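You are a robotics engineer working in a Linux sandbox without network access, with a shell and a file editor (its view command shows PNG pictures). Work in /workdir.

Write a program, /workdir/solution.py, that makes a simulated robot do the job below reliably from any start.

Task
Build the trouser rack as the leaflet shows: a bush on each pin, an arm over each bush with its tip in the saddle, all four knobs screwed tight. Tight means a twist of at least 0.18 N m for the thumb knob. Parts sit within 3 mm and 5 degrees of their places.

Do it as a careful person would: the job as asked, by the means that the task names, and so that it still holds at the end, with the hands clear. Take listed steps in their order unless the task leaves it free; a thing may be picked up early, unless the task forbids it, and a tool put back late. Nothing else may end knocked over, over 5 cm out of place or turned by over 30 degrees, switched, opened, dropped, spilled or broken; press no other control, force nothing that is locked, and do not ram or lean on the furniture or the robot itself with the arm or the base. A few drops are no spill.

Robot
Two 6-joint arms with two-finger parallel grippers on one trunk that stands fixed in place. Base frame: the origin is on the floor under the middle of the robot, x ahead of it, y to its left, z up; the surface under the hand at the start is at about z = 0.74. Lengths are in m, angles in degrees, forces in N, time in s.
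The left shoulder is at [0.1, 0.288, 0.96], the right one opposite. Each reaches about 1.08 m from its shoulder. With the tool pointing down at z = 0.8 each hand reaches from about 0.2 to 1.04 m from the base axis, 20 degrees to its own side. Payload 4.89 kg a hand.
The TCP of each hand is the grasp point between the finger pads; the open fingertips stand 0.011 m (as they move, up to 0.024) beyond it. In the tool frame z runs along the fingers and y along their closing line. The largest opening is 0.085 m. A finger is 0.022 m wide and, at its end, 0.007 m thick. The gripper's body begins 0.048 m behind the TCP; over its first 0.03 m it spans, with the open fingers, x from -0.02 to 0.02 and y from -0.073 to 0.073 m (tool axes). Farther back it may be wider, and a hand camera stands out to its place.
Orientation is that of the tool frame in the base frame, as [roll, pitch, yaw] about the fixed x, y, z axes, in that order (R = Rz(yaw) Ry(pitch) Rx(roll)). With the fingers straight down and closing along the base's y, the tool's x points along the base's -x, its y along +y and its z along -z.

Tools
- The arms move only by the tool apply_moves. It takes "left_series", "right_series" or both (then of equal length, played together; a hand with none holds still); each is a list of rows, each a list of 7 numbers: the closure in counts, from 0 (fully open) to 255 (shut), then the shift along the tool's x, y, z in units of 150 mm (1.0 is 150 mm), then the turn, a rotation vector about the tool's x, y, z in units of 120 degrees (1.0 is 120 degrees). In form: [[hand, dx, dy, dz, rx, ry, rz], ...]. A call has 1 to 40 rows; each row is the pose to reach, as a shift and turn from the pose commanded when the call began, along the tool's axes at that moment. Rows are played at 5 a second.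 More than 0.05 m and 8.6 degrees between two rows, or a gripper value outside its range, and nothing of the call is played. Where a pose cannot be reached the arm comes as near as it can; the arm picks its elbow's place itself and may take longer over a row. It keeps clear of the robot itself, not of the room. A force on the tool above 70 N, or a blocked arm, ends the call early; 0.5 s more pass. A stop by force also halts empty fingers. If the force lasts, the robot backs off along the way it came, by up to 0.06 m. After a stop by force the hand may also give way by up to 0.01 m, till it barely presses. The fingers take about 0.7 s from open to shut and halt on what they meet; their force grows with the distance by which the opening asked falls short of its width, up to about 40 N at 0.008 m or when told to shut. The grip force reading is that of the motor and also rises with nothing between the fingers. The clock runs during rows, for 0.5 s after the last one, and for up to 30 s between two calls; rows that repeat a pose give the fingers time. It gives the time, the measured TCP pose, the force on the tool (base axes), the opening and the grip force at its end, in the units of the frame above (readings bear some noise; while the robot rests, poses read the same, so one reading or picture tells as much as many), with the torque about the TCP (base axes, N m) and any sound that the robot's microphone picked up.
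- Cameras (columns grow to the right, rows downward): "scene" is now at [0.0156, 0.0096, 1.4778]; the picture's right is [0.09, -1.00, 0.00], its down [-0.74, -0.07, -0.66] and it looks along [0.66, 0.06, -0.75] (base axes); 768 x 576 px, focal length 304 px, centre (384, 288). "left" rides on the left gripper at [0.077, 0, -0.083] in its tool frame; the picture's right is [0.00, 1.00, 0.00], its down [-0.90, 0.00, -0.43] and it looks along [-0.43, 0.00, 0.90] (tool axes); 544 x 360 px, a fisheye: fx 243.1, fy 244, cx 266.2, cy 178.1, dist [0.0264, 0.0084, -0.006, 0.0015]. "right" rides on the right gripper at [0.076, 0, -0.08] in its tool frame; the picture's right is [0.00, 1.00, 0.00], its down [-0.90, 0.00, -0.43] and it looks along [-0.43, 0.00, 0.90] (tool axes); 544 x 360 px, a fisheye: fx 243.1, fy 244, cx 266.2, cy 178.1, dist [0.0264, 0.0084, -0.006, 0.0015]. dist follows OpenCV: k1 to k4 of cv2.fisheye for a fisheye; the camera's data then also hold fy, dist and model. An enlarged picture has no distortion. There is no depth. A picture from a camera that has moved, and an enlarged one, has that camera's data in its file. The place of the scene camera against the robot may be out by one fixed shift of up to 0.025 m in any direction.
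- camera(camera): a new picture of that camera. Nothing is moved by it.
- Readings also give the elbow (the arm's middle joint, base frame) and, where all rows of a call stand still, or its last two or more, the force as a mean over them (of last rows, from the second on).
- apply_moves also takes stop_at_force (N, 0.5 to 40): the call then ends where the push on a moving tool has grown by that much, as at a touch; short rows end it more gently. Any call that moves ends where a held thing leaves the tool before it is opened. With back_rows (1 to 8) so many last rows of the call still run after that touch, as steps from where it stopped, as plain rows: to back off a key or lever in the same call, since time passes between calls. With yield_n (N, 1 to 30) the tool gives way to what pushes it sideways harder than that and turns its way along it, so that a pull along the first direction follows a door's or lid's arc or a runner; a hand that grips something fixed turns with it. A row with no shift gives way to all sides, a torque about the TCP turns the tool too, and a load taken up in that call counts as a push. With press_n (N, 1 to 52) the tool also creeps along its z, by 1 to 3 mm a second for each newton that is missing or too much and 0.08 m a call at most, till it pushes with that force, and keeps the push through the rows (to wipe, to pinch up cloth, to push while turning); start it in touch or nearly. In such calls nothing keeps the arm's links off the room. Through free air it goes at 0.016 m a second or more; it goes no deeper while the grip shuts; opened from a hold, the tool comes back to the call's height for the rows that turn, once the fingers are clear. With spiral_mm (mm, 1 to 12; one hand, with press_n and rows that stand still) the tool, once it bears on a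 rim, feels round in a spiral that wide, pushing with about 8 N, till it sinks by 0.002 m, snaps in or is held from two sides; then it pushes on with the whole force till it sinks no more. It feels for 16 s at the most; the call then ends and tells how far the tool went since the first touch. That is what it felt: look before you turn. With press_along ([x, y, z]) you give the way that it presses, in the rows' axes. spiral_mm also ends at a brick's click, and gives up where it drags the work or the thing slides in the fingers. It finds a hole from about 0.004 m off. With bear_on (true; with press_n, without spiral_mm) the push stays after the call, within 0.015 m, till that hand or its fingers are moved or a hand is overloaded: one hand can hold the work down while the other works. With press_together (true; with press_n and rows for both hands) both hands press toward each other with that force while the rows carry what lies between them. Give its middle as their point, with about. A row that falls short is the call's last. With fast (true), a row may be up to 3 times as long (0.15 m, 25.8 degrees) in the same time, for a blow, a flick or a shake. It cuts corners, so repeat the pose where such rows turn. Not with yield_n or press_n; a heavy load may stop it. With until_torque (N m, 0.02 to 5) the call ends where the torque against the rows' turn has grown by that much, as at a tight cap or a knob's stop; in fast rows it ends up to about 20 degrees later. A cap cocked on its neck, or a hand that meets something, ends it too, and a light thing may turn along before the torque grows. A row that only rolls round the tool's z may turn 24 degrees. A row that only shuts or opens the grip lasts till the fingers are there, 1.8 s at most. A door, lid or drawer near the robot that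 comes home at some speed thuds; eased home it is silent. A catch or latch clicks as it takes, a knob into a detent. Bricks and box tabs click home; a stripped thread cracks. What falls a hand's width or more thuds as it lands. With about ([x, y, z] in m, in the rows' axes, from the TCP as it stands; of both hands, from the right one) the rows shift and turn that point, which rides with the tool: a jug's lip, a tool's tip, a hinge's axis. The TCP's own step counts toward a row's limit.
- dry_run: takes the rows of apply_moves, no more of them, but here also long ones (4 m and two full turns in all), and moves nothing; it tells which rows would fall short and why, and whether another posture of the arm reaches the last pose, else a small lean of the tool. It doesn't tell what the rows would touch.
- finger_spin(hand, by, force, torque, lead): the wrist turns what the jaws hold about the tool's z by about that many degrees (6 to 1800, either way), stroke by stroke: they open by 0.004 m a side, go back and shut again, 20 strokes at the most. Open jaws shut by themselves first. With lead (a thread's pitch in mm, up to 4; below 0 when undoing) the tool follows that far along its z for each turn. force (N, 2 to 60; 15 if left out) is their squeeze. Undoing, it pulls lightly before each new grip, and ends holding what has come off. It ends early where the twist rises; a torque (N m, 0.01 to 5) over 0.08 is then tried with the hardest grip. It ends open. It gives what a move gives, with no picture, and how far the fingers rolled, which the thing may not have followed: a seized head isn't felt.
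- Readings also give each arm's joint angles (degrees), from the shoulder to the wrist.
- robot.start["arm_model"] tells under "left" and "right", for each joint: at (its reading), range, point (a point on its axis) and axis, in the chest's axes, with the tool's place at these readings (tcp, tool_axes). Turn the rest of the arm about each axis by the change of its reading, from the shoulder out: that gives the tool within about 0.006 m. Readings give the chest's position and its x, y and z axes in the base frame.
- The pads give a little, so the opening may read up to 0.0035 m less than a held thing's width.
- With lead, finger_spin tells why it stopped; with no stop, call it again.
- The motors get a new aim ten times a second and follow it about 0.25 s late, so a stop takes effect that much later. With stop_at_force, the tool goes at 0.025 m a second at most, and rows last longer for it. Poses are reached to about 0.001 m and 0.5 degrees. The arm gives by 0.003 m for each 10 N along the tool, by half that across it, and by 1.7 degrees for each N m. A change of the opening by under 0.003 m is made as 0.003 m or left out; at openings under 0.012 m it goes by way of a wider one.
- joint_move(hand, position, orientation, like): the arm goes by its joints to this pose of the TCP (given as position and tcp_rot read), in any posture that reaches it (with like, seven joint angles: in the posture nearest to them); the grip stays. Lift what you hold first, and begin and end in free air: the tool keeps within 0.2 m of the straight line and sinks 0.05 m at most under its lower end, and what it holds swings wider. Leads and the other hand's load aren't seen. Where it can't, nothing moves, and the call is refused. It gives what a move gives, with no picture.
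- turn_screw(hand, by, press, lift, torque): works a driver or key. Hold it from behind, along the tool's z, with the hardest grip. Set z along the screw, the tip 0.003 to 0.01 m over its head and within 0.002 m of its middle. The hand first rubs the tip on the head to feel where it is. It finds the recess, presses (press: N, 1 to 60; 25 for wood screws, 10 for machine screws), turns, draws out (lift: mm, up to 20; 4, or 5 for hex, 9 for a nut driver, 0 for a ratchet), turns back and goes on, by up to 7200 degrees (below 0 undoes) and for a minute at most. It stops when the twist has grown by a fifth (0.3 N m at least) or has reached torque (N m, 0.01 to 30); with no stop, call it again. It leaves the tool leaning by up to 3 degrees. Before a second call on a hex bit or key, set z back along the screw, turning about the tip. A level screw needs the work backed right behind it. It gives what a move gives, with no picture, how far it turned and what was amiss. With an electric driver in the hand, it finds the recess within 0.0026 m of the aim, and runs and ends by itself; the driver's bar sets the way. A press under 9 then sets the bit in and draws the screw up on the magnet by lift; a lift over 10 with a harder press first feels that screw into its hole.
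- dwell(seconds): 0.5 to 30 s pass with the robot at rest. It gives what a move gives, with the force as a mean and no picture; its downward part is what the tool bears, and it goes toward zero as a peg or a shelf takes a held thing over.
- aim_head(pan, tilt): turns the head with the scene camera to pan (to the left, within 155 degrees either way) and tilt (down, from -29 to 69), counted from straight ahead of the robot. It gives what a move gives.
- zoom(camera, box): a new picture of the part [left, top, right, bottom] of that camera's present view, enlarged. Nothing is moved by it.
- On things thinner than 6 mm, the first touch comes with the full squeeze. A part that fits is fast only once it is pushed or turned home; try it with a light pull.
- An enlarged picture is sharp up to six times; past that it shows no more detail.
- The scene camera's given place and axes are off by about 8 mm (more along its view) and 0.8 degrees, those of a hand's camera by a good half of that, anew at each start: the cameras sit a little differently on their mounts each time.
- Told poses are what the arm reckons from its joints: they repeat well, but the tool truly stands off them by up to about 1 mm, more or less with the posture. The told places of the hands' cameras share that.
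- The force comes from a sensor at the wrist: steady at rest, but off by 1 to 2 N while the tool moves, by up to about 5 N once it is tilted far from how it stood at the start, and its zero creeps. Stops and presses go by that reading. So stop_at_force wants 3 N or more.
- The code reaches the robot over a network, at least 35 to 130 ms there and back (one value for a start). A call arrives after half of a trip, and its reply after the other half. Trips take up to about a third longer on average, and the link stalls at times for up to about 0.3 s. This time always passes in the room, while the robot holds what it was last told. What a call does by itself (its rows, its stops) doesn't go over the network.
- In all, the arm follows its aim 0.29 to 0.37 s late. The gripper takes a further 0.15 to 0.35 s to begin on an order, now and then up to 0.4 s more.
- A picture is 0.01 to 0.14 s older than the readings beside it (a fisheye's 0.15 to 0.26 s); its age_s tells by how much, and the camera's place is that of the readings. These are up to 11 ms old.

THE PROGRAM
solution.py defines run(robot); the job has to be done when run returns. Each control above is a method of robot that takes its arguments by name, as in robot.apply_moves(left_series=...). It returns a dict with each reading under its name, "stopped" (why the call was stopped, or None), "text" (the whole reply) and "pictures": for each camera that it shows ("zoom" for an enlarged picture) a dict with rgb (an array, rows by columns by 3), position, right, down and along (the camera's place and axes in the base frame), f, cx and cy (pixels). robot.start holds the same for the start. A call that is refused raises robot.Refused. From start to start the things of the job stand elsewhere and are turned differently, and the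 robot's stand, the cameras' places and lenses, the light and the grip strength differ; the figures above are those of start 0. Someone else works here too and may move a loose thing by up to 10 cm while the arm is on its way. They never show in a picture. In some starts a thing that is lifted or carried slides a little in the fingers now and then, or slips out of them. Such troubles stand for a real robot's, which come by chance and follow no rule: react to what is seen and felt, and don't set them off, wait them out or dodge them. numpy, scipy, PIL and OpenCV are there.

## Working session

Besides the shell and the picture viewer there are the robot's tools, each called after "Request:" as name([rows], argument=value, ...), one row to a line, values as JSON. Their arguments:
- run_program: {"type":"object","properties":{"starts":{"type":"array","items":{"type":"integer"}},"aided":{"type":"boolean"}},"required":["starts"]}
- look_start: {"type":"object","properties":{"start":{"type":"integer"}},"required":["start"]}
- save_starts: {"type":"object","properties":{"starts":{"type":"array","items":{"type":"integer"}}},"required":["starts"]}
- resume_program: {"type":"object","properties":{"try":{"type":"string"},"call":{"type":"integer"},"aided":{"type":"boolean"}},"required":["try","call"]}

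Start 0 reads:
clock: 0.0
left_position: [0.63, 0.4528, 1.0551]
left_tcp_rot: [-180.0, 0.0, -180.0]
left_contact_force: [0.0, 0.0, 0.0]
left_ft_torque: [0.0, 0.0, 0.0]
left_finger_gap: 0.0851
left_grasp_force: 0.1
left_joint angles: [-16.9, 9.7, 0.0, 92.4, 102.1, 90.0, -16.8]
left_elbow: [0.1299, 0.434, 1.379]
right_position: [0.5504, -0.1061, 1.0863]
right_tcp_rot: [179.9, 0.0, 180.0]
right_contact_force: [0.0, 0.0, 0.0]
right_ft_torque: [0.0, 0.0, 0.0]
right_finger_gap: 0.0851
right_grasp_force: 0.1
right_joint angles: [19.3, 10.5, 0.0, 86.8, 97.4, 89.9, 19.3]
right_elbow: [0.131, -0.3881, 1.3781]
chest position: [0.0001, -0.0001, 0.96]
chest axes: [[1.0, 0.0004, 0.0], [-0.0004, 1.0, 0.0], [0.0, 0.0, 1.0]]
head pan, tilt: [5.3, 48.4]
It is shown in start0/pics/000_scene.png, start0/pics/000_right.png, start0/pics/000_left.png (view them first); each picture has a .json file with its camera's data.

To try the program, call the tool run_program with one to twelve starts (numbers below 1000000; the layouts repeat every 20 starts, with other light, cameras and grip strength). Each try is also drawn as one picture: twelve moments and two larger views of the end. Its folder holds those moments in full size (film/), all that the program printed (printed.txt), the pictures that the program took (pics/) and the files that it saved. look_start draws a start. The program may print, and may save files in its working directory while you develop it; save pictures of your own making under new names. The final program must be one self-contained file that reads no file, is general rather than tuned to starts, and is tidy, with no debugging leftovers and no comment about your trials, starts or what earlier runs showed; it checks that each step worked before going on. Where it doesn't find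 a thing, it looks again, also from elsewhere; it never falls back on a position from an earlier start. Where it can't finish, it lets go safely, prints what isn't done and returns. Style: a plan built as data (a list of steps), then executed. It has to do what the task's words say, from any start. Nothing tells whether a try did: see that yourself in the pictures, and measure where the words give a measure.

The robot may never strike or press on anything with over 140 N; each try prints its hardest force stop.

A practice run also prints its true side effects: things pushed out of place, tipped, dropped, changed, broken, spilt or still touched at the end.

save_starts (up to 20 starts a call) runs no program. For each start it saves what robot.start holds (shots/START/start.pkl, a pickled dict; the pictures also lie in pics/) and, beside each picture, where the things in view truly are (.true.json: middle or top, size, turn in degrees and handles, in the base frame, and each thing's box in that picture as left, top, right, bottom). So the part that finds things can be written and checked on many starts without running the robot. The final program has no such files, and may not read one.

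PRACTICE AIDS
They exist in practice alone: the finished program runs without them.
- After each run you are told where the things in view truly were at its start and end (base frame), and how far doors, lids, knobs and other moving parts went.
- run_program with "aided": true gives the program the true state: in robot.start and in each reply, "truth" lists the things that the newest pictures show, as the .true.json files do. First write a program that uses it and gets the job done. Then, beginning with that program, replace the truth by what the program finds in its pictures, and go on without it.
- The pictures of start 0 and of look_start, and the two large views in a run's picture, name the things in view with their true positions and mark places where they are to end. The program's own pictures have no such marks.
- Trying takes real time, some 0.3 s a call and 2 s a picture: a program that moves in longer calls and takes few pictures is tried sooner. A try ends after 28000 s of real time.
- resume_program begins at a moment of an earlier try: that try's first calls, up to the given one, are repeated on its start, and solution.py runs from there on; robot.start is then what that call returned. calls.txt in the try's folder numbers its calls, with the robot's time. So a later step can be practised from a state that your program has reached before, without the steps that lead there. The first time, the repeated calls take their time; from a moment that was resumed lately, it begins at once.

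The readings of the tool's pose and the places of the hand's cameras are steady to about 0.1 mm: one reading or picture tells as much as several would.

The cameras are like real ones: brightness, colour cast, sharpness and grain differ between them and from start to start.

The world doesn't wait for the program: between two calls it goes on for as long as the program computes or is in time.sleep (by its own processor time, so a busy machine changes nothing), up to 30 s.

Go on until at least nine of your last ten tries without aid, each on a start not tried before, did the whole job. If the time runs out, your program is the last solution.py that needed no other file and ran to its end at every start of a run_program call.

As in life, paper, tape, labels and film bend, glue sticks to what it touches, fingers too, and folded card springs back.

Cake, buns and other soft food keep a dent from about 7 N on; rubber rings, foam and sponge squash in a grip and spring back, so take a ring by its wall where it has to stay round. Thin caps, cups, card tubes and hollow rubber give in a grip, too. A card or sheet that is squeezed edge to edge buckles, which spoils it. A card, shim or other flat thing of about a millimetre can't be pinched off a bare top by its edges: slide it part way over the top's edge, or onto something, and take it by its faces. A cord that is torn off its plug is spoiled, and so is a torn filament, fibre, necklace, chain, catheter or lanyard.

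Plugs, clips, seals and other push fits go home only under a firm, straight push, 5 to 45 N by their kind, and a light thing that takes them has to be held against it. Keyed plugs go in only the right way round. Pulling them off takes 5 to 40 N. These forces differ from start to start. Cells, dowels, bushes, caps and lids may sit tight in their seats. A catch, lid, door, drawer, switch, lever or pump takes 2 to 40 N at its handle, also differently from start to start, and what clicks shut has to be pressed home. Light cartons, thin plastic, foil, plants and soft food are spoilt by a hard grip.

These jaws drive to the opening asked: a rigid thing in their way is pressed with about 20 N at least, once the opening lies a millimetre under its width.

```bash
cd /workdir; ls -laR . | head -50; cat start0/pics/*.json; nproc; free -g; python3 -c "import cv2, scipy, numpy; print(cv2.__version__, scipy.__version__, numpy.__version__)"
```

```text
.:
total 16
drwxr-xr-x  4 agent agent 4096 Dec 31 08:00 .
drwxr-xr-x 22 root  root  4096 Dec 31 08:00 ..
drwxr-xr-x  2 agent agent 4096 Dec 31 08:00 pics
drwxr-xr-x  3 agent agent 4096 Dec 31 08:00 start0

./pics:
total 8
drwxr-xr-x 2 agent agent 4096 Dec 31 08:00 .
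drwxr-xr-x 4 agent agent 4096 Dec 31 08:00 ..

./start0:
total 12
drwxr-xr-x 3 agent agent 4096 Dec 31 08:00 .
drwxr-xr-x 4 agent agent 4096 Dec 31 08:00 ..
drwxr-xr-x 2 agent agent 4096 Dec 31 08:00 pics

./start0/pics:
total 1232
drwxr-xr-x 2 agent agent   4096 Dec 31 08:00 .
drwxr-xr-x 3 agent agent   4096 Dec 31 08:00 ..
-rw-r--r-- 1 agent agent    268 Jan  1  1970 000_left.json
-rw-r--r-- 1 agent agent 286390 Jan  1  1970 000_left.png
-rw-r--r-- 1 agent agent    268 Jan  1  1970 000_right.json
-rw-r--r-- 1 agent agent 338404 Jan  1  1970 000_right.png
-rw-r--r-- 1 agent agent    196 Jan  1  1970 000_scene.json
-rw-r--r-- 1 agent agent 612907 Jan  1  1970 000_scene.png
{"position": [0.5531, 0.4526, 1.1382], "right": [-0.0, 1.0, 0.0003], "down": [0.9023, -0.0001, 0.4311], "along": [0.4311, 0.0002, -0.9023], "f": 243.1, "cx": 266.2, "cy": 178.1, "fy": 244.0, "dist": [0.0264, 0.0084, -0.006, 0.0015], "model": "fisheye", "age_s": 0.163}{"position": [0.4744, -0.1066, 1.1673], "right": [0.001, 1.0, 0.0021], "down": [0.9022, -0.0018, 0.4312], "along": [0.4312, 0.0015, -0.9022], "f": 243.1, "cx": 266.2, "cy": 178.1, "fy": 244.0, "dist": [0.0264, 0.0084, -0.006, 0.0015], "model": "fisheye", "age_s": 0.2}{"position": [0.0156, 0.0096, 1.4778], "right": [0.0936, -0.9956, 0.0], "down": [-0.7442, -0.07, -0.6643], "along": [0.6614, 0.0622, -0.7475], "f": 304.5, "cx": 384.0, "cy": 288.0, "age_s": 0.036}2
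               total        used        free      shared  buff/cache   available
Mem:               3           0           3           0           0           3
Swap:              0           0           0
4.12.0 1.16.1 2.3.5
```

View /workdir/start0/pics/000_scene.png

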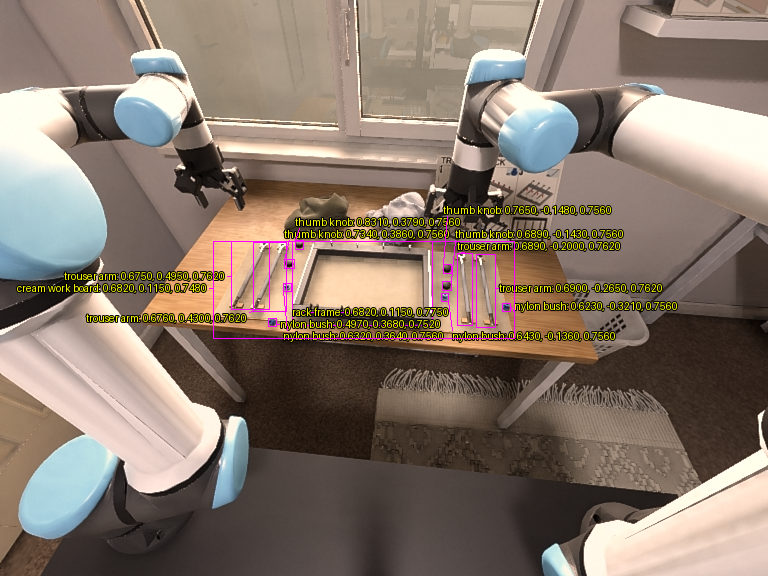

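View /workdir/start0/pics/000_right.png

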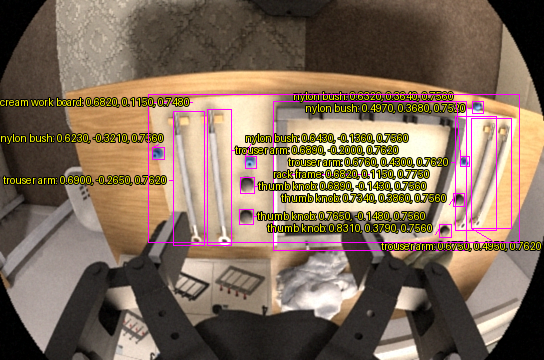

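View /workdir/start0/pics/000_left.png

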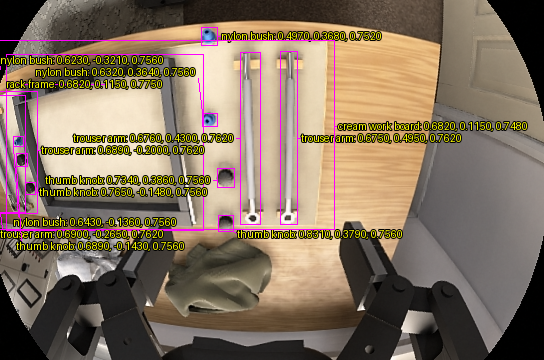

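Request:
save_starts(starts=[0,1,2,3,4,5,6,7,8,9,10,11,12,13,14,15,16,17,18,19])

```text
shots/0: start.pkl, pics/000_scene.true.json, pics/000_right.true.json, pics/000_left.true.json
shots/1: start.pkl, pics/000_scene.true.json, pics/000_right.true.json, pics/000_left.true.json
shots/2: start.pkl, pics/000_scene.true.json, pics/000_right.true.json, pics/000_left.true.json
shots/3: start.pkl, pics/000_scene.true.json, pics/000_right.true.json, pics/000_left.true.json
shots/4: start.pkl, pics/000_scene.true.json, pics/000_right.true.json, pics/000_left.true.json
shots/5: start.pkl, pics/000_scene.true.json, pics/000_right.true.json, pics/000_left.true.json
shots/6: start.pkl, pics/000_scene.true.json, pics/000_right.true.json, pics/000_left.true.json
shots/7: start.pkl, pics/000_scene.true.json, pics/000_right.true.json, pics/000_left.true.json
shots/8: start.pkl, pics/000_scene.true.json, pics/000_right.true.json, pics/000_left.true.json
shots/9: start.pkl, pics/000_scene.true.json, pics/000_right.true.json, pics/000_left.true.json
shots/10: start.pkl, pics/000_scene.true.json, pics/000_right.true.json, pics/000_left.true.json
shots/11: start.pkl, pics/000_scene.true.json, pics/000_right.true.json, pics/000_left.true.json
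shots/12: start.pkl, pics/000_scene.true.json, pics/000_right.true.json, pics/000_left.true.json
shots/13: start.pkl, pics/000_scene.true.json, pics/000_right.true.json, pics/000_left.true.json
shots/14: start.pkl, pics/000_scene.true.json, pics/000_right.true.json, pics/000_left.true.json
shots/15: start.pkl, pics/000_scene.true.json, pics/000_right.true.json, pics/000_left.true.json
shots/16: start.pkl, pics/000_scene.true.json, pics/000_right.true.json, pics/000_left.true.json
shots/17: start.pkl, pics/000_scene.true.json, pics/000_right.true.json, pics/000_left.true.json
shots/18: start.pkl, pics/000_scene.true.json, pics/000_right.true.json, pics/000_left.true.json
shots/19: start.pkl, pics/000_scene.true.json, pics/000_right.true.json, pics/000_left.true.json
```

```bash
cd /workdir; ls shots/0/pics; python3 -c "
import json,pickle
d=json.load(open('shots/0/pics/000_scene.true.json'))
for t in (d if isinstance(d,list) else d.items()): print(t)
s=pickle.load(open('shots/0/start.pkl','rb'))
for k,v in s.items():
    if k!='pictures': print(k,v)
for k,v in s['pictures'].items(): print(k,{a:(b if a!='rgb' else b.shape) for a,b in v.items()})
"
```

```text
000_left.json
000_left.png
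000_left.true.json
000_right.json
000_right.png
000_right.true.json
000_scene.json
000_scene.png
000_scene.true.json
('time_s', 0.0)
('things', [{'name': 'rack frame', 'centre': [0.682, 0.115, 0.775], 'size': [0.412, 0.3, 0.054], 'yaw': -89.0, 'tilt': 0, 'foot_top_z': [0.748, 0.802], 'box': [292, 241, 432, 325]}, {'name': 'nylon bush', 'centre': [0.497, 0.368, 0.752], 'size': [0.022, 0.022, 0.017], 'yaw': -112.0, 'tilt': 28, 'foot_top_z': [0.738, 0.766], 'box': [268, 318, 276, 326]}, {'name': 'trouser arm', 'centre': [0.676, 0.43, 0.762], 'size': [0.025, 0.296, 0.014], 'yaw': -89.0, 'tilt': 0, 'foot_top_z': [0.755, 0.769], 'box': [253, 242, 286, 311]}, {'name': 'nylon bush', 'centre': [0.632, 0.364, 0.756], 'size': [0.022, 0.022, 0.017], 'yaw': -89.0, 'tilt': 0, 'foot_top_z': [0.748, 0.765], 'box': [283, 283, 291, 291]}, {'name': 'trouser arm', 'centre': [0.675, 0.495, 0.762], 'size': [0.025, 0.296, 0.014], 'yaw': -89.0, 'tilt': 0, 'foot_top_z': [0.755, 0.769], 'box': [231, 241, 269, 309]}, {'name': 'nylon bush', 'centre': [0.623, -0.321, 0.756], 'size': [0.022, 0.022, 0.017], 'yaw': -20.0, 'tilt': 0, 'foot_top_z': [0.748, 0.765], 'box': [502, 303, 510, 311]}, {'name': 'trouser arm', 'centre': [0.689, -0.2, 0.762], 'size': [0.025, 0.296, 0.014], 'yaw': -89.0, 'tilt': 0, 'foot_top_z': [0.755, 0.769], 'box': [457, 253, 472, 325]}, {'name': 'nylon bush', 'centre': [0.643, -0.136, 0.756], 'size': [0.022, 0.022, 0.017], 'yaw': -89.0, 'tilt': 0, 'foot_top_z': [0.748, 0.765], 'box': [441, 293, 448, 301]}, {'name': 'trouser arm', 'centre': [0.69, -0.265, 0.762], 'size': [0.025, 0.296, 0.014], 'yaw': -89.0, 'tilt': 0, 'foot_top_z': [0.755, 0.769], 'box': [476, 254, 495, 327]}, {'name': 'thumb knob', 'centre': [0.734, 0.386, 0.756], 'size': [0.028, 0.028, 0.017], 'yaw': 156.0, 'tilt':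 0, 'foot_top_z': [0.748, 0.765], 'box': [284, 259, 294, 268]}, {'name': 'thumb knob', 'centre': [0.831, 0.379, 0.756], 'size': [0.028, 0.028, 0.017], 'yaw': 43.0, 'tilt': 0, 'foot_top_z': [0.748, 0.765], 'box': [295, 240, 303, 249]}, {'name': 'thumb knob', 'centre': [0.689, -0.143, 0.756], 'size': [0.028, 0.028, 0.017], 'yaw': 122.0, 'tilt': 0, 'foot_top_z': [0.748, 0.765], 'box': [442, 281, 451, 290]}, {'name': 'thumb knob', 'centre': [0.765, -0.148, 0.756], 'size': [0.028, 0.028, 0.017], 'yaw': -4.0, 'tilt': 0, 'foot_top_z': [0.748, 0.765], 'box': [443, 264, 451, 273]}, {'name': 'cream work board', 'centre': [0.682, 0.115, 0.748], 'size': [0.88, 0.34, 0.016], 'yaw': -89.0, 'tilt': 0, 'foot_top_z': [0.74, 0.756], 'box': [213, 241, 514, 338]}])
stopped None
text clock: 0.0
left_position: [0.63, 0.4528, 1.0551]
left_tcp_rot: [-180.0, 0.0, -180.0]
left_contact_force: [0.0, 0.0, 0.0]
left_ft_torque: [0.0, 0.0, 0.0]
left_finger_gap: 0.0851
left_grasp_force: 0.1
left_joint angles: [-16.9, 9.7, 0.0, 92.4, 102.1, 90.0, -16.8]
left_elbow: [0.1299, 0.434, 1.379]
right_position: [0.5504, -0.1061, 1.0863]
right_tcp_rot: [179.9, 0.0, 180.0]
right_contact_force: [0.0, 0.0, 0.0]
right_ft_torque: [0.0, 0.0, 0.0]
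right_finger_gap: 0.0851
right_grasp_force: 0.1
right_joint angles: [19.3, 10.5, 0.0, 86.8, 97.4, 89.9, 19.3]
right_elbow: [0.131, -0.3881, 1.3781]
chest position: [0.0001, -0.0001, 0.96]
chest axes: [[1.0, 0.0004, 0.0], [-0.0004, 1.0, 0.0], [0.0, 0.0, 1.0]]
head pan, tilt: [5.3, 48.4]
clock 0.0
left_position [0.63, 0.4528, 1.0551]
left_tcp_rot [-180.0, 0.0, -180.0]
left_contact_force [0.0, 0.0, 0.0]
left_ft_torque [0.0, 0.0, 0.0]
left_finger_gap 0.0851
left_grasp_force 0.1
left_joint angles [-16.9, 9.7, 0.0, 92.4, 102.1, 90.0, -16.8]
left_elbow [0.1299, 0.434, 1.379]
right_position [0.5504, -0.1061, 1.0863]
right_tcp_rot [179.9, 0.0, 180.0]
right_contact_force [0.0, 0.0, 0.0]
right_ft_torque [0.0, 0.0, 0.0]
right_finger_gap 0.0851
right_grasp_force 0.1
right_joint angles [19.3, 10.5, 0.0, 86.8, 97.4, 89.9, 19.3]
right_elbow [0.131, -0.3881, 1.3781]
chest position [0.0001, -0.0001, 0.96]
chest axes [[1.0, 0.0004, 0.0], [-0.0004, 1.0, 0.0], [0.0, 0.0, 1.0]]
head pan, tilt [5.3, 48.4]
arm_model {'left': {'at': [-16.87, 9.7, 0.0, 92.36, 102.1, 89.97, -16.85], 'range': [[-170.0, 170.0], [-95.0, 112.0], [0.0, 0.0], [2.0, 164.0], [-66.0, 273.0], [-170.0, 170.0], [-175.0, 175.0]], 'point': [[0.06, 0.42, 0.0], [0.1, 0.2879, 0.0], [0.1, 0.2879, 0.0], [0.1306, 0.4341, 0.4189], [0.4974, 0.5453, 0.337], [0.5343, 0.4238, 0.337], [0.63, 0.4528, 0.237]], 'axis': [[0.0, 0.0, -1.0], [-0.2902, 0.957, 0.0], [0.0, 0.0, 0.0], [-0.2902, 0.957, 0.0], [0.2902, -0.957, 0.0], [0.957, 0.2902, 0.0005], [-0.0006, 0.0004, 1.0]], 'slides': [False, False, False, False, False, False, False], 'tcp': [0.6301, 0.4527, 0.095], 'tool_axes': [[-1.0, -0.0004, -0.0006], [-0.0004, 1.0, -0.0004], [0.0006, -0.0004, -1.0]]}, 'right': {'at': [19.27, 10.47, 0.0, 86.83, 97.35, 89.94, 19.29], 'range': [[-170.0, 170.0],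 [-95.0, 112.0], [0.0, 0.0], [2.0, 164.0], [-66.0, 273.0], [-170.0, 170.0], [-175.0, 175.0]], 'point': [[0.06, -0.42, 0.0], [0.0145, -0.2897, 0.0], [0.0145, -0.2897, 0.0], [0.1306, -0.3879, 0.4179], [0.4977, -0.2596, 0.3681], [0.4558, -0.1397, 0.3681], [0.5502, -0.1066, 0.2682]], 'axis': [[0.0, 0.0, 1.0], [-0.33, 0.944, 0.0], [0.0, 0.0, 0.0], [-0.33, 0.944, 0.0], [0.33, -0.944, 0.0], [-0.944, -0.33, -0.001], [0.0006, 0.0013, -1.0]], 'slides': [False, False, False, False, False, False, False], 'tcp': [0.5503, -0.1064, 0.1262], 'tool_axes': [[-1.0, 0.0004, -0.0006], [0.0003, 1.0, 0.0013], [0.0006, 0.0013, -1.0]]}}
scene {'position': array([0.0156, 0.0096, 1.4778]), 'right': array([ 0.0936, -0.9956,  0.    ]), 'down': array([-0.7442, -0.07  , -0.6643]), 'along': array([ 0.6614,  0.0622, -0.7475]), 'f': 304.5, 'cx': 384.0, 'cy': 288.0, 'age_s': 0.036, 'rgb': (576, 768, 3)}
right {'position': array([ 0.4744, -0.1066,  1.1673]), 'right': array([0.001 , 1.    , 0.0021]), 'down': array([ 0.9022, -0.0018,  0.4312]), 'along': array([ 0.4312,  0.0015, -0.9022]), 'f': 243.1, 'cx': 266.2, 'cy': 178.1, 'fy': 244.0, 'dist': array([ 0.0264,  0.0084, -0.006 ,  0.0015]), 'model': 'fisheye', 'age_s': 0.2, 'rgb': (360, 544, 3)}
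left {'position': array([0.5531, 0.4526, 1.1382]), 'right': array([-0.e+00,  1.e+00,  3.e-04]), 'down': array([ 9.023e-01, -1.000e-04,  4.311e-01]), 'along': array([ 4.311e-01,  2.000e-04, -9.023e-01]), 'f': 243.1, 'cx': 266.2, 'cy': 178.1, 'fy': 244.0, 'dist': array([ 0.0264,  0.0084, -0.006 ,  0.0015]), 'model': 'fisheye', 'age_s': 0.163, 'rgb': (360, 544, 3)}
```

```bash
cd /workdir; python3 -c "
import json,pickle
for i in range(20):
    th={}
    for c in ['scene','left','right']:
        for t in json.load(open(f'shots/{i}/pics/000_{c}.true.json'))['things']:
            th[(t['name'],tuple(t['centre']))]=t
    s=pickle.load(open(f'shots/{i}/start.pkl','rb'))
    print('==',i,s['left_position'],s['right_position'],s['left_tcp_rot'],s['chest position'],s['head pan, tilt'])
    for k in sorted(th):
        t=th[k]; print('  ',t['name'][:12],t['centre'],t['size'] if t['name'] not in ('x',) and (i<2 or t['name'] in('rack frame',)) else '',t['yaw'],t['tilt'],t['foot_top_z'] if i<2 or t['tilt'] else '', {a:b for a,b in t.items() if a not in('name','centre','size','yaw','tilt','foot_top_z','box')} or '')
" | head -150
python3 -c "
from PIL import Image
W=Image.new('RGB',(4*480,5*250))
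for i in range(20):
    im=Image.open(f'shots/{i}/pics/000_scene.png').crop((144,130,624,380))
    W.paste(im,((i%4)*480,(i//4)*250))
W.save('/tmp/all.png')
"
```

```text
== 0 [0.63, 0.4528, 1.0551] [0.5504, -0.1061, 1.0863] [-180.0, 0.0, -180.0] [0.0001, -0.0001, 0.96] [5.3, 48.4]
   cream work b [0.682, 0.115, 0.748] [0.88, 0.34, 0.016] -89.0 0 [0.74, 0.756] 
   nylon bush [0.497, 0.368, 0.752] [0.022, 0.022, 0.017] -112.0 28 [0.738, 0.766] 
   nylon bush [0.623, -0.321, 0.756] [0.022, 0.022, 0.017] -20.0 0 [0.748, 0.765] 
   nylon bush [0.632, 0.364, 0.756] [0.022, 0.022, 0.017] -89.0 0 [0.748, 0.765] 
   nylon bush [0.643, -0.136, 0.756] [0.022, 0.022, 0.017] -89.0 0 [0.748, 0.765] 
   rack frame [0.682, 0.115, 0.775] [0.412, 0.3, 0.054] -89.0 0 [0.748, 0.802] 
   thumb knob [0.689, -0.143, 0.756] [0.028, 0.028, 0.017] 122.0 0 [0.748, 0.765] 
   thumb knob [0.734, 0.386, 0.756] [0.028, 0.028, 0.017] 156.0 0 [0.748, 0.765] 
   thumb knob [0.765, -0.148, 0.756] [0.028, 0.028, 0.017] -4.0 0 [0.748, 0.765] 
   thumb knob [0.831, 0.379, 0.756] [0.028, 0.028, 0.017] 43.0 0 [0.748, 0.765] 
   trouser arm [0.675, 0.495, 0.762] [0.025, 0.296, 0.014] -89.0 0 [0.755, 0.769] 
   trouser arm [0.676, 0.43, 0.762] [0.025, 0.296, 0.014] -89.0 0 [0.755, 0.769] 
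   trouser arm [0.689, -0.2, 0.762] [0.025, 0.296, 0.014] -89.0 0 [0.755, 0.769] 
   trouser arm [0.69, -0.265, 0.762] [0.025, 0.296, 0.014] -89.0 0 [0.755, 0.769] 
== 1 [0.5592, 0.2081, 0.9952] [0.5213, -0.332, 1.0159] [-180.0, 0.0, -180.0] [-0.0001, 0.0001, 0.9602] [-1.2, 53.3]
   cream work b [0.532, -0.035, 0.748] [0.88, 0.34, 0.016] -90.0 0 [0.74, 0.756] 
   nylon bush [0.436, -0.459, 0.756] [0.022, 0.022, 0.017] -63.0 0 [0.748, 0.765] 
   nylon bush [0.446, -0.285, 0.756] [0.022, 0.022, 0.017] -94.0 0 [0.748, 0.765] 
   nylon bush [0.486, 0.215, 0.756] [0.022, 0.022, 0.017] -90.0 0 [0.748, 0.765] 
   nylon bush [0.488, 0.404, 0.756] [0.022, 0.022, 0.017] -5.0 0 [0.748, 0.765] Traceback (most recent call last):
  File "<string>", line 11, in <module>
    t=th[k]; print('  ',t['name'][:12],t['centre'],t['size'] if t['name'] not in ('x',) and (i<2 or t['name'] in('rack frame',)) else '',t['yaw'],t['tilt'],t['foot_top_z'] if i<2 or t['tilt'] else '', {a:b for a,b in t.items() if a not in('name','centre','size','yaw','tilt','foot_top_z','box')} or '')
                                                   ~^^^^^^^^
KeyError: 'size'
```

View /tmp/all.png

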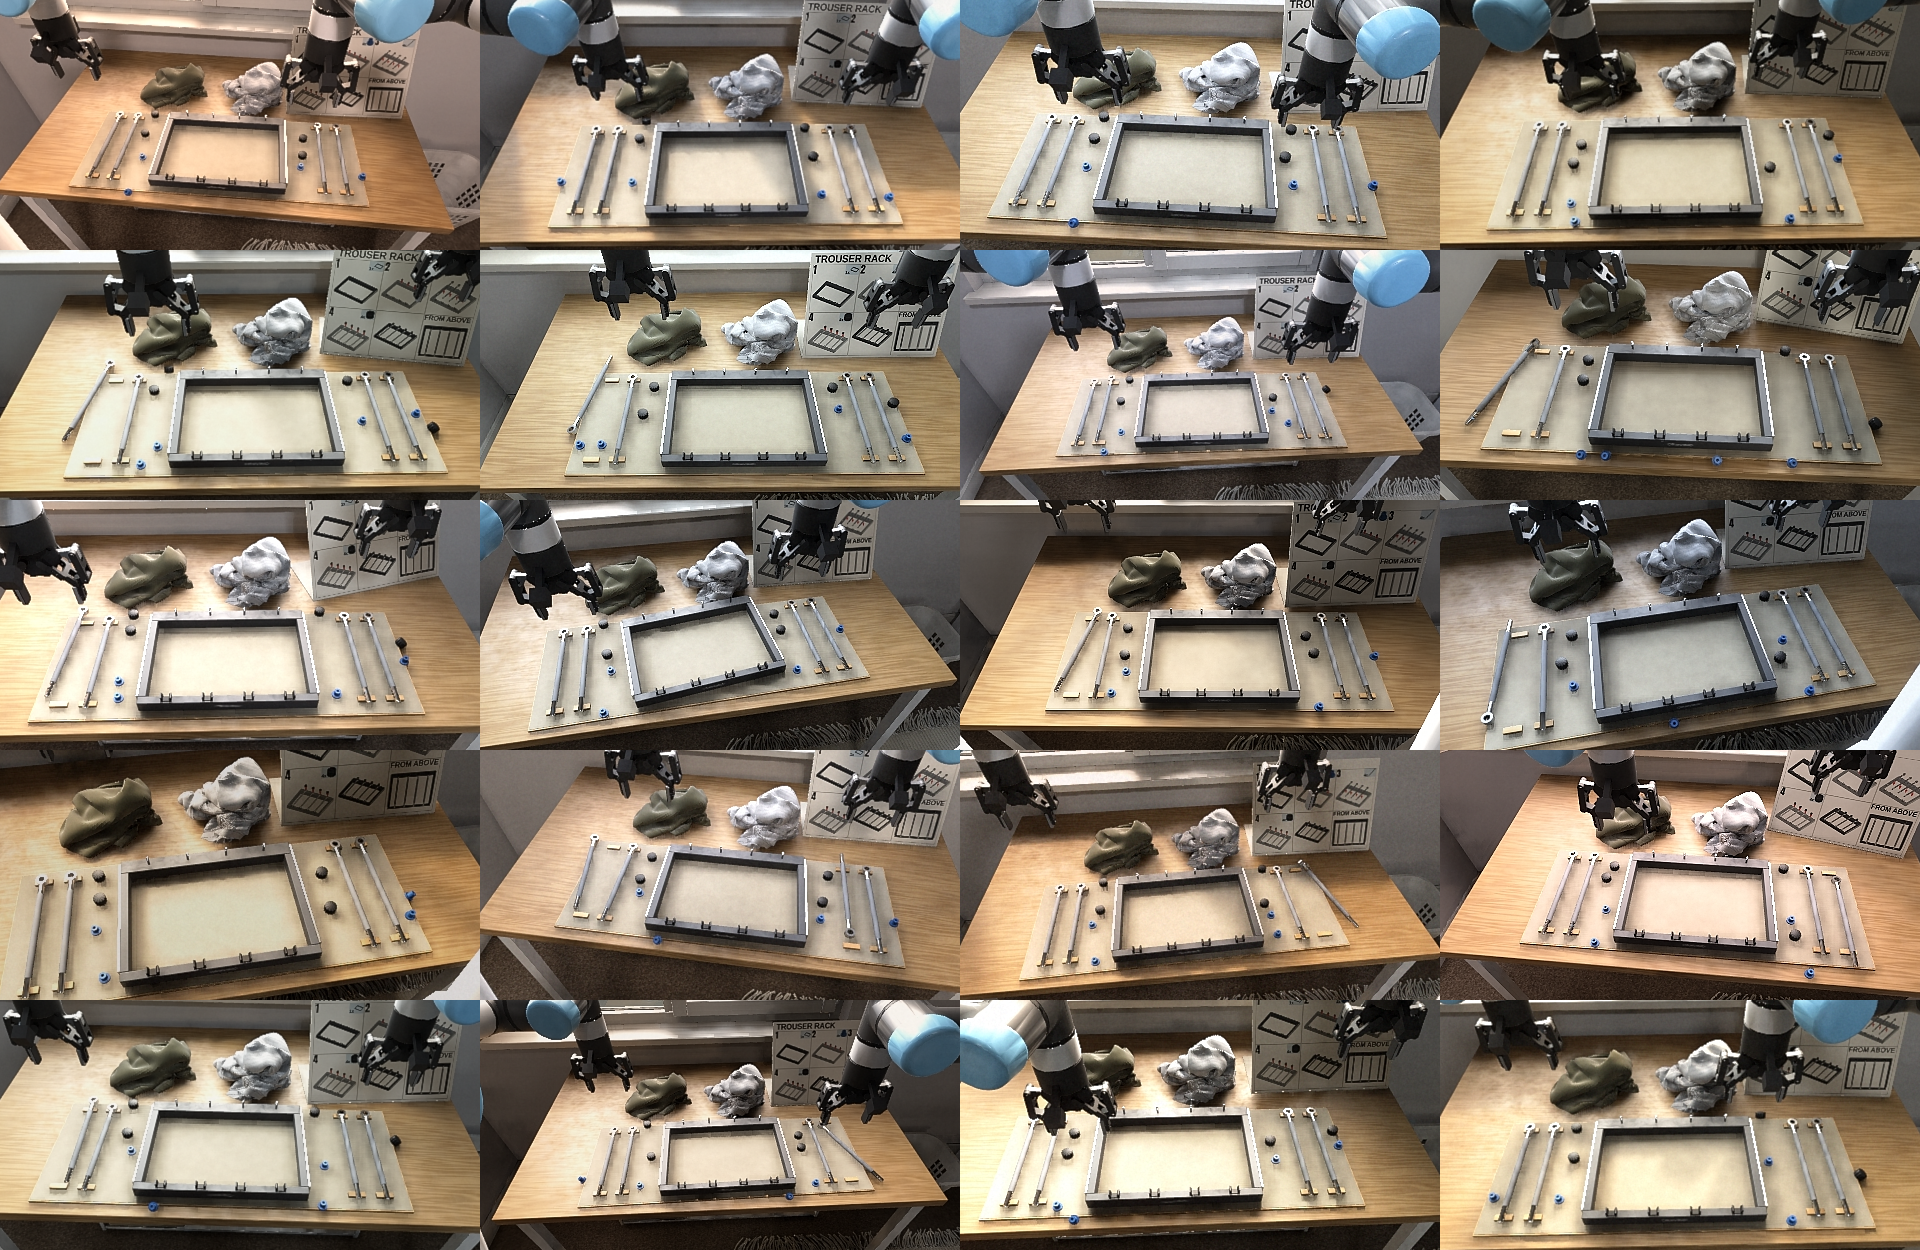

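```bash
cd /workdir; python3 -c "
import json,pickle
for i in range(20):
    th={}
    for c in ['scene','left','right']:
        for t in json.load(open(f'shots/{i}/pics/000_{c}.true.json'))['things']:
            th[(t['name'],tuple(t.get('centre',t.get('top',[]))))]=t
    s=pickle.load(open(f'shots/{i}/start.pkl','rb'))
    print('==',i,s['left_position'],s['right_position'],s['head pan, tilt'],s['pictures']['scene']['f'],s['pictures']['left']['f'])
    last=None
    for k in sorted(th):
        t=th[k]
        if t['name']!=last: print(('\n' if last else '')+'  ',t['name'][:12],end=': ')
        last=t['name']
        if 'size' not in t: print({a:b for a,b in t.items() if a not in ('name','box')},end=' '); continue
        print(*[int(round(v*1000)) for v in t['centre']],'y%d'%t['yaw'],('T%d'%t['tilt']) if t['tilt'] else '',end='| ')
    print()
" | cut -c1-260
```

```text
== 0 [0.63, 0.4528, 1.0551] [0.5504, -0.1061, 1.0863] [5.3, 48.4] 304.5 243.1
   cream work b: 682 115 748 y-89 | 
   nylon bush: 497 368 752 y-112 T28| 623 -321 756 y-20 | 632 364 756 y-89 | 643 -136 756 y-89 | 
   rack frame: 682 115 775 y-89 | 
   thumb knob: 689 -143 756 y122 | 734 386 756 y156 | 765 -148 756 y-4 | 831 379 756 y43 | 
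   trouser arm: 675 495 762 y-89 | 676 430 762 y-89 | 689 -200 762 y-89 | 690 -265 762 y-89 | 
== 1 [0.5592, 0.2081, 0.9952] [0.5213, -0.332, 1.0159] [-1.2, 53.3] 324.9 243.1
   cream work b: 532 -35 748 y-90 | 
   nylon bush: 436 -459 756 y-63 | 446 -285 756 y-94 | 486 215 756 y-90 | 488 404 756 y-5 | 
   olive lounge: {'centre': [0.849, 0.184, 0.77], 'corners': [[0.724, 0.244, 0.75], [0.819, 0.06, 0.741], [0.989, 0.216, 0.75], [0.85, 0.317, 0.75]], 'top_z': 0.851, 'own_corners': [[0.898, 0.176, 0.741], [0.894, 0.287, 0.741], [0.778, 0.309, 0.744], [0.752, 0
   rack frame: 532 -35 775 y-90 | 
   rack leaflet: 888 -477 873 y-94 | 
   thumb knob: 568 -285 756 y-90 | 636 216 756 y-90 | 678 -279 756 y-176 | 708 205 754 y21 T28| 
   trouser arm: 530 280 762 y-90 | 530 345 762 y-90 | 533 -415 762 y-90 | 533 -350 762 y-90 | 
== 2 [0.5173, 0.2155, 1.057] [0.5355, -0.1664, 1.0022] [3.0, 49.9] 389.4 243.1
   cream work b: 626 61 748 y-91 | 
   nylon bush: 452 305 753 y-40 T35| 577 -188 756 y-91 | 583 -375 756 y16 | 610 311 756 y176 | 
   rack frame: 626 61 775 y-91 | 
   thumb knob: 660 -177 756 y10 | 703 312 756 y178 | 758 -202 756 y150 | 785 304 756 y-4 | 
   trouser arm: 620 -319 762 y-91 | 621 -254 762 y-91 | 630 376 762 y-91 | 631 441 762 y-91 | 
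== 3 [0.5319, 0.1779, 1.0023] [0.589, -0.2179, 1.0015] [-1.1, 54.3] 343.3 243.1
   cream work b: 525 10 748 y-90 | 
   nylon bush: 370 -257 756 y-39 | 370 245 756 y110 | 418 262 756 y-167 | 542 -419 756 y-167 | 
   rack frame: 525 10 775 y-90 | 
   rack leaflet: 885 -424 873 y-94 | 
   thumb knob: 514 -234 756 y-102 | 534 275 756 y126 | 596 264 756 y-171 | 619 -414 756 y-29 | 
   trouser arm: 525 -370 762 y-90 | 525 -305 762 y-90 | 525 325 762 y-90 | 525 390 762 y-90 | 
   white lounge: {'centre': [0.838, -0.083, 0.784], 'corners': [[0.754, 0.018, 0.742], [0.775, -0.158, 0.801], [0.928, -0.154, 0.743], [0.903, 0.065, 0.747]], 'top_z': 0.884, 'own_corners': [[0.932, -0.075, 0.743], [0.828, -0.101, 0.742], [0.919, 0.046, 0.752]
== 4 [0.5428, 0.1393, 1.0889] [0.6855, -0.4186, 1.0611] [-1.6, 49.3] 367.8 243.1
   cream work b: 625 -40 748 y-90 | 
   nylon bush: 483 227 756 y102 | 533 195 756 y-66 | 605 -314 756 y-155 | 627 -459 756 y166 | 
   rack frame: 625 -40 775 y-90 | 
   rack leaflet: 942 -473 873 y-99 | 
   thumb knob: 581 -487 754 y-46 T29| 718 228 756 y51 | 747 -305 756 y86 | 801 197 754 y101 T32| 
   trouser arm: 625 -420 762 y-90 | 625 -355 762 y-90 | 625 275 762 y-90 | 695 396 755 y-101 T15| 
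== 5 [0.534, 0.1682, 1.0852] [0.5494, -0.3412, 1.0458] [-0.2, 53.2] 325.5 243.1
   cream work b: 525 -40 748 y-90 | 
   nylon bush: 437 379 756 y-103 | 438 323 756 y124 | 452 -464 756 y-69 | 547 -309 756 y-136 | 
   rack frame: 525 -40 775 y-90 | 
   rack leaflet: 853 -451 873 y-90 | 
   thumb knob: 532 229 756 y-50 | 565 -464 756 y109 | 622 -307 756 y27 | 630 210 756 y-90 | 
   trouser arm: 525 -420 762 y-90 | 525 -355 762 y-90 | 525 275 762 y-90 | 615 387 755 y80 T15| 
   white lounge: {'centre': [0.838, -0.132, 0.784], 'corners': [[0.754, -0.032, 0.742], [0.775, -0.208, 0.801], [0.928, -0.203, 0.743], [0.903, 0.015, 0.747]], 'top_z': 0.884, 'own_corners': [[0.932, -0.124, 0.743], [0.828, -0.15, 0.742], [0.919, -0.003, 0.752
== 6 [0.5725, 0.2004, 1.0949] [0.5221, -0.283, 1.0715] [-3.6, 48.5] 295.2 243.1
   cream work b: 672 -38 748 y-91 | 
   nylon bush: 513 258 756 y108 | 585 217 756 y-99 | 589 -314 756 y87 | 645 -273 756 y3 | 
   rack frame: 672 -38 775 y-91 | 
   thumb knob: 702 -289 756 y-91 | 716 234 756 y137 | 731 -485 755 y-25 T31| 823 216 756 y150 | 
   trouser arm: 664 -418 762 y-91 | 665 -353 762 y-91 | 679 342 762 y-91 | 693 282 762 y-91 | 
== 7 [0.5331, 0.1729, 1.0853] [0.5452, -0.2698, 1.0644] [3.1, 51.4] 384.7 243.1
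   cream work b: 625 10 748 y-90 | 
   nylon bush: 446 -233 753 y-78 T30| 446 -71 752 y-164 T28| 446 171 752 y155 T32| 446 225 752 y-149 T30| 
   rack frame: 625 10 775 y-90 | 
   thumb knob: 561 -440 753 y-137 T23| 660 260 756 y-90 | 730 260 756 y-90 | 792 -261 756 y159 | 
   trouser arm: 625 -370 762 y-90 | 625 -305 762 y-90 | 625 325 762 y-90 | 658 458 753 y-110 T24| 
== 8 [0.5505, 0.2999, 1.0568] [0.6851, -0.3071, 1.0482] [-1.2, 48.0] 393.1 243.1
   cream work b: 675 10 748 y-90 | 
   nylon bush: 560 -240 756 y-90 | 560 260 756 y-90 | 608 267 756 y-30 | 657 -427 756 y-167 | 
   rack frame: 675 10 775 y-90 | 
   rack leaflet: 1047 -416 873 y-74 | 
   thumb knob: 717 -435 754 y13 T33| 775 265 756 y161 | 837 267 756 y-23 | 839 -244 756 y78 | 
   trouser arm: 675 -370 762 y-90 | 675 -305 762 y-90 | 675 325 762 y-90 | 713 412 759 y-94 T2| 
== 9 [0.5287, 0.1846, 1.0308] [0.5451, -0.2845, 1.0547] [-9.3, 50.6] 335.0 243.1
   cream work b: 627 -71 748 y-89 | 
   nylon bush: 465 187 756 y26 | 518 -324 756 y-89 | 594 174 756 y130 | 645 -499 756 y-78 | 
   rack frame: 642 -73 775 y-83 | 
   thumb knob: 653 187 756 y111 | 668 -320 756 y-89 | 738 -318 756 y-89 | 776 204 756 y-106 | 
   trouser arm: 618 309 762 y-89 | 619 244 762 y-89 | 634 -386 762 y-89 | 636 -451 762 y-89 | 
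== 10 [0.629, 0.2587, 1.0911] [0.7098, -0.3192, 1.0292] [-0.4, 54.2] 320.0 243.1
   nylon bush: 377 -286 756 y108 | 413 242 756 y-170 | 479 213 756 y-113 | 535 -471 756 y-17 | 
   olive lounge: {'centre': [0.849, 0.185, 0.77], 'corners': [[0.724, 0.244, 0.75], [0.819, 0.061, 0.741], [0.989, 0.217, 0.75], [0.85, 0.317, 0.75]], 'top_z': 0.851, 'own_corners': [[0.898, 0.176, 0.741], [0.894, 0.287, 0.741], [0.777, 0.31, 0.744], [0.752, 0
   rack frame: 538 -35 775 y-90 | 
   rack leaflet: 841 -458 873 y-87 | 
   thumb knob: 533 224 756 y-161 | 542 -304 756 y-162 | 604 -293 756 y-61 | 631 230 756 y-178 | 
   trouser arm: 536 280 762 y-90 | 539 -415 762 y-90 | 539 -350 762 y-90 | 559 357 759 y-102 T2| 
   white lounge: {'centre': [0.838, -0.132, 0.784], 'corners': [[0.754, -0.032, 0.742], [0.775, -0.208, 0.801], [0.928, -0.203, 0.743], [0.903, 0.015, 0.747]], 'top_z': 0.884, 'own_corners': [[0.932, -0.124, 0.743], [0.828, -0.15, 0.742], [0.919, -0.003, 0.752
== 11 [0.5536, 0.0868, 1.0624] [0.6073, -0.3694, 1.0301] [-10.1, 54.3] 373.3 243.1
   cream work b: 526 -98 748 y-89 | 
   nylon bush: 346 -62 752 y-74 T28| 373 -378 756 y10 | 476 151 756 y-89 | 524 -365 756 y61 | 
   rack frame: 526 -98 775 y-89 | 
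   rack leaflet: 895 -507 873 y-94 | 
   thumb knob: 471 -340 756 y126 | 543 177 756 y-4 | 626 154 756 y-89 | 675 -364 756 y150 | 
   trouser arm: 520 217 762 y-89 | 532 -413 762 y-89 | 534 -478 762 y-89 | 559 323 755 y85 | 
   white lounge: {'centre': [0.838, -0.182, 0.784], 'corners': [[0.754, -0.082, 0.742], [0.775, -0.258, 0.801], [0.928, -0.253, 0.743], [0.903, -0.035, 0.747]], 'top_z': 0.884, 'own_corners': [[0.932, -0.174, 0.743], [0.828, -0.2, 0.742], [0.919, -0.053, 0.752
== 12 [0.6093, 0.1524, 1.0779] [0.6271, -0.3463, 1.065] [-9.2, 57.6] 376.3 243.1
   nylon bush: 351 196 756 y162 | 394 -465 756 y-137 | 445 -487 753 y-32 T35| 463 217 756 y-111 | 
   olive lounge: {'centre': [0.799, 0.185, 0.77], 'corners': [[0.674, 0.244, 0.75], [0.769, 0.061, 0.741], [0.939, 0.217, 0.75], [0.8, 0.317, 0.75]], 'top_z': 0.851, 'own_corners': [[0.848, 0.176, 0.741], [0.844, 0.287, 0.741], [0.727, 0.31, 0.744], [0.702, 0.
   rack frame: 475 -40 775 y-90 | 
   rack leaflet: 801 -458 873 y-92 | 
   thumb knob: 438 -294 756 y-45 | 536 -302 756 y93 | 540 210 756 y99 | 607 215 756 y83 | 
   trouser arm: 475 -420 762 y-90 | 475 -355 762 y-90 | 475 275 762 y-90 | 475 340 762 y-90 | 
   white lounge: {'centre': [0.788, -0.132, 0.784], 'corners': [[0.704, -0.032, 0.742], [0.725, -0.208, 0.801], [0.878, -0.203, 0.743], [0.853, 0.015, 0.747]], 'top_z': 0.884, 'own_corners': [[0.882, -0.124, 0.743], [0.778, -0.15, 0.742], [0.869, -0.003, 0.752
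== 13 [0.613, 0.2416, 1.0566] [0.6524, -0.2364, 1.014] [8.4, 50.9] 344.3 243.1
   cream work b: 625 60 748 y-90 | 
   nylon bush: 446 224 753 y-4 T30| 568 -183 756 y-117 | 583 -372 756 y65 | 591 309 756 y-157 | 
   rack frame: 625 60 775 y-90 | 
   rack leaflet: 1007 -349 873 y-89 | 
   thumb knob: 624 -190 756 y-165 | 638 320 756 y66 | 726 -210 756 y-15 | 730 310 756 y-90 | 
   trouser arm: 625 -320 762 y-90 | 625 375 762 y-90 | 657 488 755 y-80 T15| 668 -253 760 y90 T2| 
   white lounge: {'centre': [0.938, -0.033, 0.784], 'corners': [[0.854, 0.068, 0.742], [0.875, -0.108, 0.801], [1.028, -0.104, 0.743], [1.003, 0.115, 0.747]], 'top_z': 0.884, 'own_corners': [[1.032, -0.025, 0.743], [0.928, -0.051, 0.742], [1.019, 0.096, 0.752]
== 14 [0.648, 0.3129, 1.0733] [0.6259, -0.2567, 1.0937] [-4.6, 48.9] 321.7 243.1
   cream work b: 632 -14 748 y-89 | 
   nylon bush: 484 232 756 y-64 | 523 -266 756 y-89 | 593 -265 756 y-89 | 608 255 756 y122 | 
   olive lounge: {'centre': [0.949, 0.184, 0.77], 'corners': [[0.824, 0.244, 0.75], [0.919, 0.06, 0.741], [1.089, 0.216, 0.75], [0.95, 0.317, 0.75]], 'top_z': 0.851, 'own_corners': [[0.998, 0.176, 0.741], [0.994, 0.287, 0.741], [0.878, 0.309, 0.744], [0.852, 0
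   rack frame: 632 -14 775 y-89 | 
   thumb knob: 638 -255 756 y46 | 661 237 756 y-89 | 778 240 756 y-134 | 789 -281 756 y-70 | 
   trouser arm: 622 366 762 y-89 | 624 301 762 y-89 | 640 -329 762 y-89 | 670 -458 754 y-69 T46| 
== 15 [0.5309, 0.1789, 1.0463] [0.6581, -0.2544, 1.0719] [5.6, 53.4] 338.4 243.1
   cream work b: 589 24 748 y-90 | 
   nylon bush: 398 -257 748 y-139 | 430 271 756 y-176 | 535 265 756 y79 | 546 -227 756 y-90 | 
   rack frame: 589 24 775 y-90 | 
   rack leaflet: 961 -416 873 y-103 | 
   thumb knob: 497 -231 756 y-94 | 645 288 756 y-36 | 692 275 756 y-90 | 729 -223 756 y-3 | 
   trouser arm: 563 -366 759 y-92 T2| 586 339 762 y-90 | 586 404 762 y-90 | 591 -291 762 y-90 | 
   white lounge: {'centre': [0.888, -0.083, 0.784], 'corners': [[0.804, 0.018, 0.742], [0.825, -0.158, 0.801], [0.978, -0.154, 0.743], [0.953, 0.065, 0.747]], 'top_z': 0.884, 'own_corners': [[0.982, -0.075, 0.743], [0.878, -0.101, 0.742], [0.969, 0.046, 0.752]
== 16 [0.6491, 0.3758, 1.0345] [0.6502, -0.2798, 1.0042] [1.9, 49.3] 389.5 243.1
   cream work b: 675 60 748 y-90 | 
   nylon bush: 496 212 752 y-68 T29| 512 -172 756 y-103 | 630 -190 756 y-90 | 661 294 756 y105 | 
   olive lounge: {'centre': [0.999, 0.284, 0.77], 'corners': [[0.874, 0.344, 0.75], [0.969, 0.16, 0.741], [1.139, 0.316, 0.75], [1.0, 0.417, 0.75]], 'top_z': 0.851, 'own_corners': [[1.048, 0.276, 0.741], [1.044, 0.387, 0.741], [0.928, 0.409, 0.744], [0.902, 0.
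   rack frame: 675 60 775 y-90 | 
   rack leaflet: 980 -373 873 y-86 | 
   thumb knob: 720 -385 755 y20 T34| 720 316 756 y175 | 820 -184 756 y-108 | 833 324 756 y133 | 
   trouser arm: 675 -320 762 y-90 | 675 -255 762 y-90 | 675 375 762 y-90 | 702 430 759 y-88 T2| 
== 17 [0.7113, 0.2611, 1.0072] [0.5218, -0.317, 1.0304] [-3.2, 48.1] 296.5 243.1
   cream work b: 679 -52 748 y-89 | 
   nylon bush: 504 -234 753 y-78 T31| 548 -321 756 y-165 | 565 211 756 y102 | 599 395 753 y162 T33| 
   olive lounge: {'centre': [0.999, 0.184, 0.77], 'corners': [[0.874, 0.244, 0.75], [0.969, 0.06, 0.741], [1.139, 0.216, 0.75], [1.0, 0.317, 0.75]], 'top_z': 0.851, 'own_corners': [[1.048, 0.176, 0.741], [1.044, 0.287, 0.741], [0.928, 0.309, 0.744], [0.902, 0.
   rack frame: 679 -52 775 y-89 | 
   thumb knob: 681 189 756 y34 | 695 -311 756 y-6 | 753 -314 756 y174 | 838 220 756 y-12 | 
   trouser arm: 672 328 762 y-89 | 673 263 762 y-89 | 678 -465 755 y-66 | 685 -367 762 y-89 | 
== 18 [0.5334, 0.1742, 0.9959] [0.6266, -0.3624, 1.0774] [-2.3, 49.6] 384.1 243.1
   cream work b: 675 10 748 y-90 | 
   nylon bush: 494 237 752 y57 T25| 530 278 756 y115 | 648 -244 756 y-143 | 689 -416 756 y117 | 
   rack frame: 675 10 775 y-90 | 
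   thumb knob: 687 282 756 y-98 | 710 -240 756 y-90 | 741 -414 756 y80 | 759 276 756 y-156 | 
   trouser arm: 675 -370 762 y-90 | 675 -305 762 y-90 | 675 325 762 y-90 | 675 390 762 y-90 | 
== 19 [0.6445, 0.2931, 1.0163] [0.5423, -0.1435, 1.0123] [-1.0, 51.4] 368.5 243.1
   cream work b: 575 10 748 y-90 | 
   nylon bush: 424 -247 756 y169 | 491 276 756 y-122 | 499 428 756 y93 | 589 -224 756 y150 | 
   olive lounge: {'centre': [0.899, 0.234, 0.77], 'corners': [[0.774, 0.294, 0.75], [0.869, 0.11, 0.741], [1.039, 0.266, 0.75], [0.9, 0.367, 0.75]], 'top_z': 0.851, 'own_corners': [[0.948, 0.226, 0.741], [0.944, 0.337, 0.741], [0.828, 0.359, 0.744], [0.802, 0.
   rack frame: 575 10 775 y-90 | 
   thumb knob: 543 -436 754 y110 T29| 610 260 756 y-90 | 712 269 756 y-168 | 750 -229 755 y120 T34| 
   trouser arm: 575 -370 762 y-90 | 575 -305 762 y-90 | 575 325 762 y-90 | 575 390 762 y-90 | 
   white lounge: {'centre': [0.888, -0.083, 0.784], 'corners': [[0.804, 0.018, 0.742], [0.825, -0.158, 0.801], [0.978, -0.154, 0.743], [0.953, 0.065, 0.747]], 'top_z': 0.884, 'own_corners': [[0.982, -0.075, 0.743], [0.878, -0.101, 0.742], [0.969, 0.046, 0.752]
```

```bash
mkdir -p /workdir/dev; cd /workdir; cat > dev/base.py <<'EOF'
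import numpy as np, cv2, pickle, time
from scipy.spatial.transform import Rotation as Rot

def down(yaw=0.0):
    return Rot.from_euler('z', yaw, degrees=True).as_matrix() @ np.diag([-1.0, 1.0, -1.0])

class H:
    def __init__(s, robot, side):
        s.r=robot; s.side=side; s.last=robot.start; s.grip=0
    @property
    def p(s): return np.array(s.last[s.side+'_position'])
    @property
    def R(s): return Rot.from_euler('xyz', s.last[s.side+'_tcp_rot'], degrees=True).as_matrix()
    def go(s, p, R=None, grip=None, step=0.045, hold=0, **kw):
        R0=s.R; R=R0 if R is None else R
        if grip is not None: s.grip=grip
        d=R0.T@(np.array(p)-s.p); rv=Rot.from_matrix(R0.T@R).as_rotvec(degrees=True)
        n=int(max(1,np.ceil(np.linalg.norm(d)/step),np.ceil(np.linalg.norm(rv)/8)))
        rows=[[s.grip,*(d*k/n/0.15),*(rv*k/n/120)] for k in range(1,n+1)]
        rows+= [rows[-1]]*hold
        s.last=s.r.apply_moves(**{s.side+'_series':[[float(v) for v in r] for r in rows]},**kw)
        return s.last
EOF
cat dev/base.py > solution.py; cat >> solution.py <<'EOF'
def run(robot):
    L=H(robot,'left'); R=H(robot,'right')
    for t in robot.start['truth']: print(t)
    r=R.go([0.5,-0.55,1.05],down()); print(r['text'], r.keys(), r['pictures'].keys())
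    r=robot.camera(camera='scene'); print(r['text'])
    r=robot.zoom(camera='scene',box=[430,145,565,246]); print(r['text'],{a:(b if a!='rgb' else b.shape) for a,b in r['pictures']['zoom'].items()})
    r=robot.zoom(camera='scene',box=[285,225,445,345])
    r=R.go([0.88,-0.3,0.98],Rot.from_euler('y',-40,degrees=True).as_matrix()@down())
    robot.camera(camera='right')
    r=robot.zoom(camera='right',box=[100,0,440,250]); print(r['text'],{a:(b if a!='rgb' else b.shape) for a,b in r['pictures']['zoom'].items()})
    R.go([0.6,-0.4,1.05],down())
    for p in ([0.76,0.25,0.87],[0.5,0.25,0.87],[0.74,0.41,0.85],[0.48,0.41,0.85]):
        r=L.go(p,down())
        robot.camera(camera='left')
        r=robot.zoom(camera='left',box=[146,60,386,240]); print(r['text'],{a:(b if a!='rgb' else b.shape) for a,b in r['pictures']['zoom'].items()})
    for t in r['truth']: print(t)
EOF
```

```text
(no output)
```

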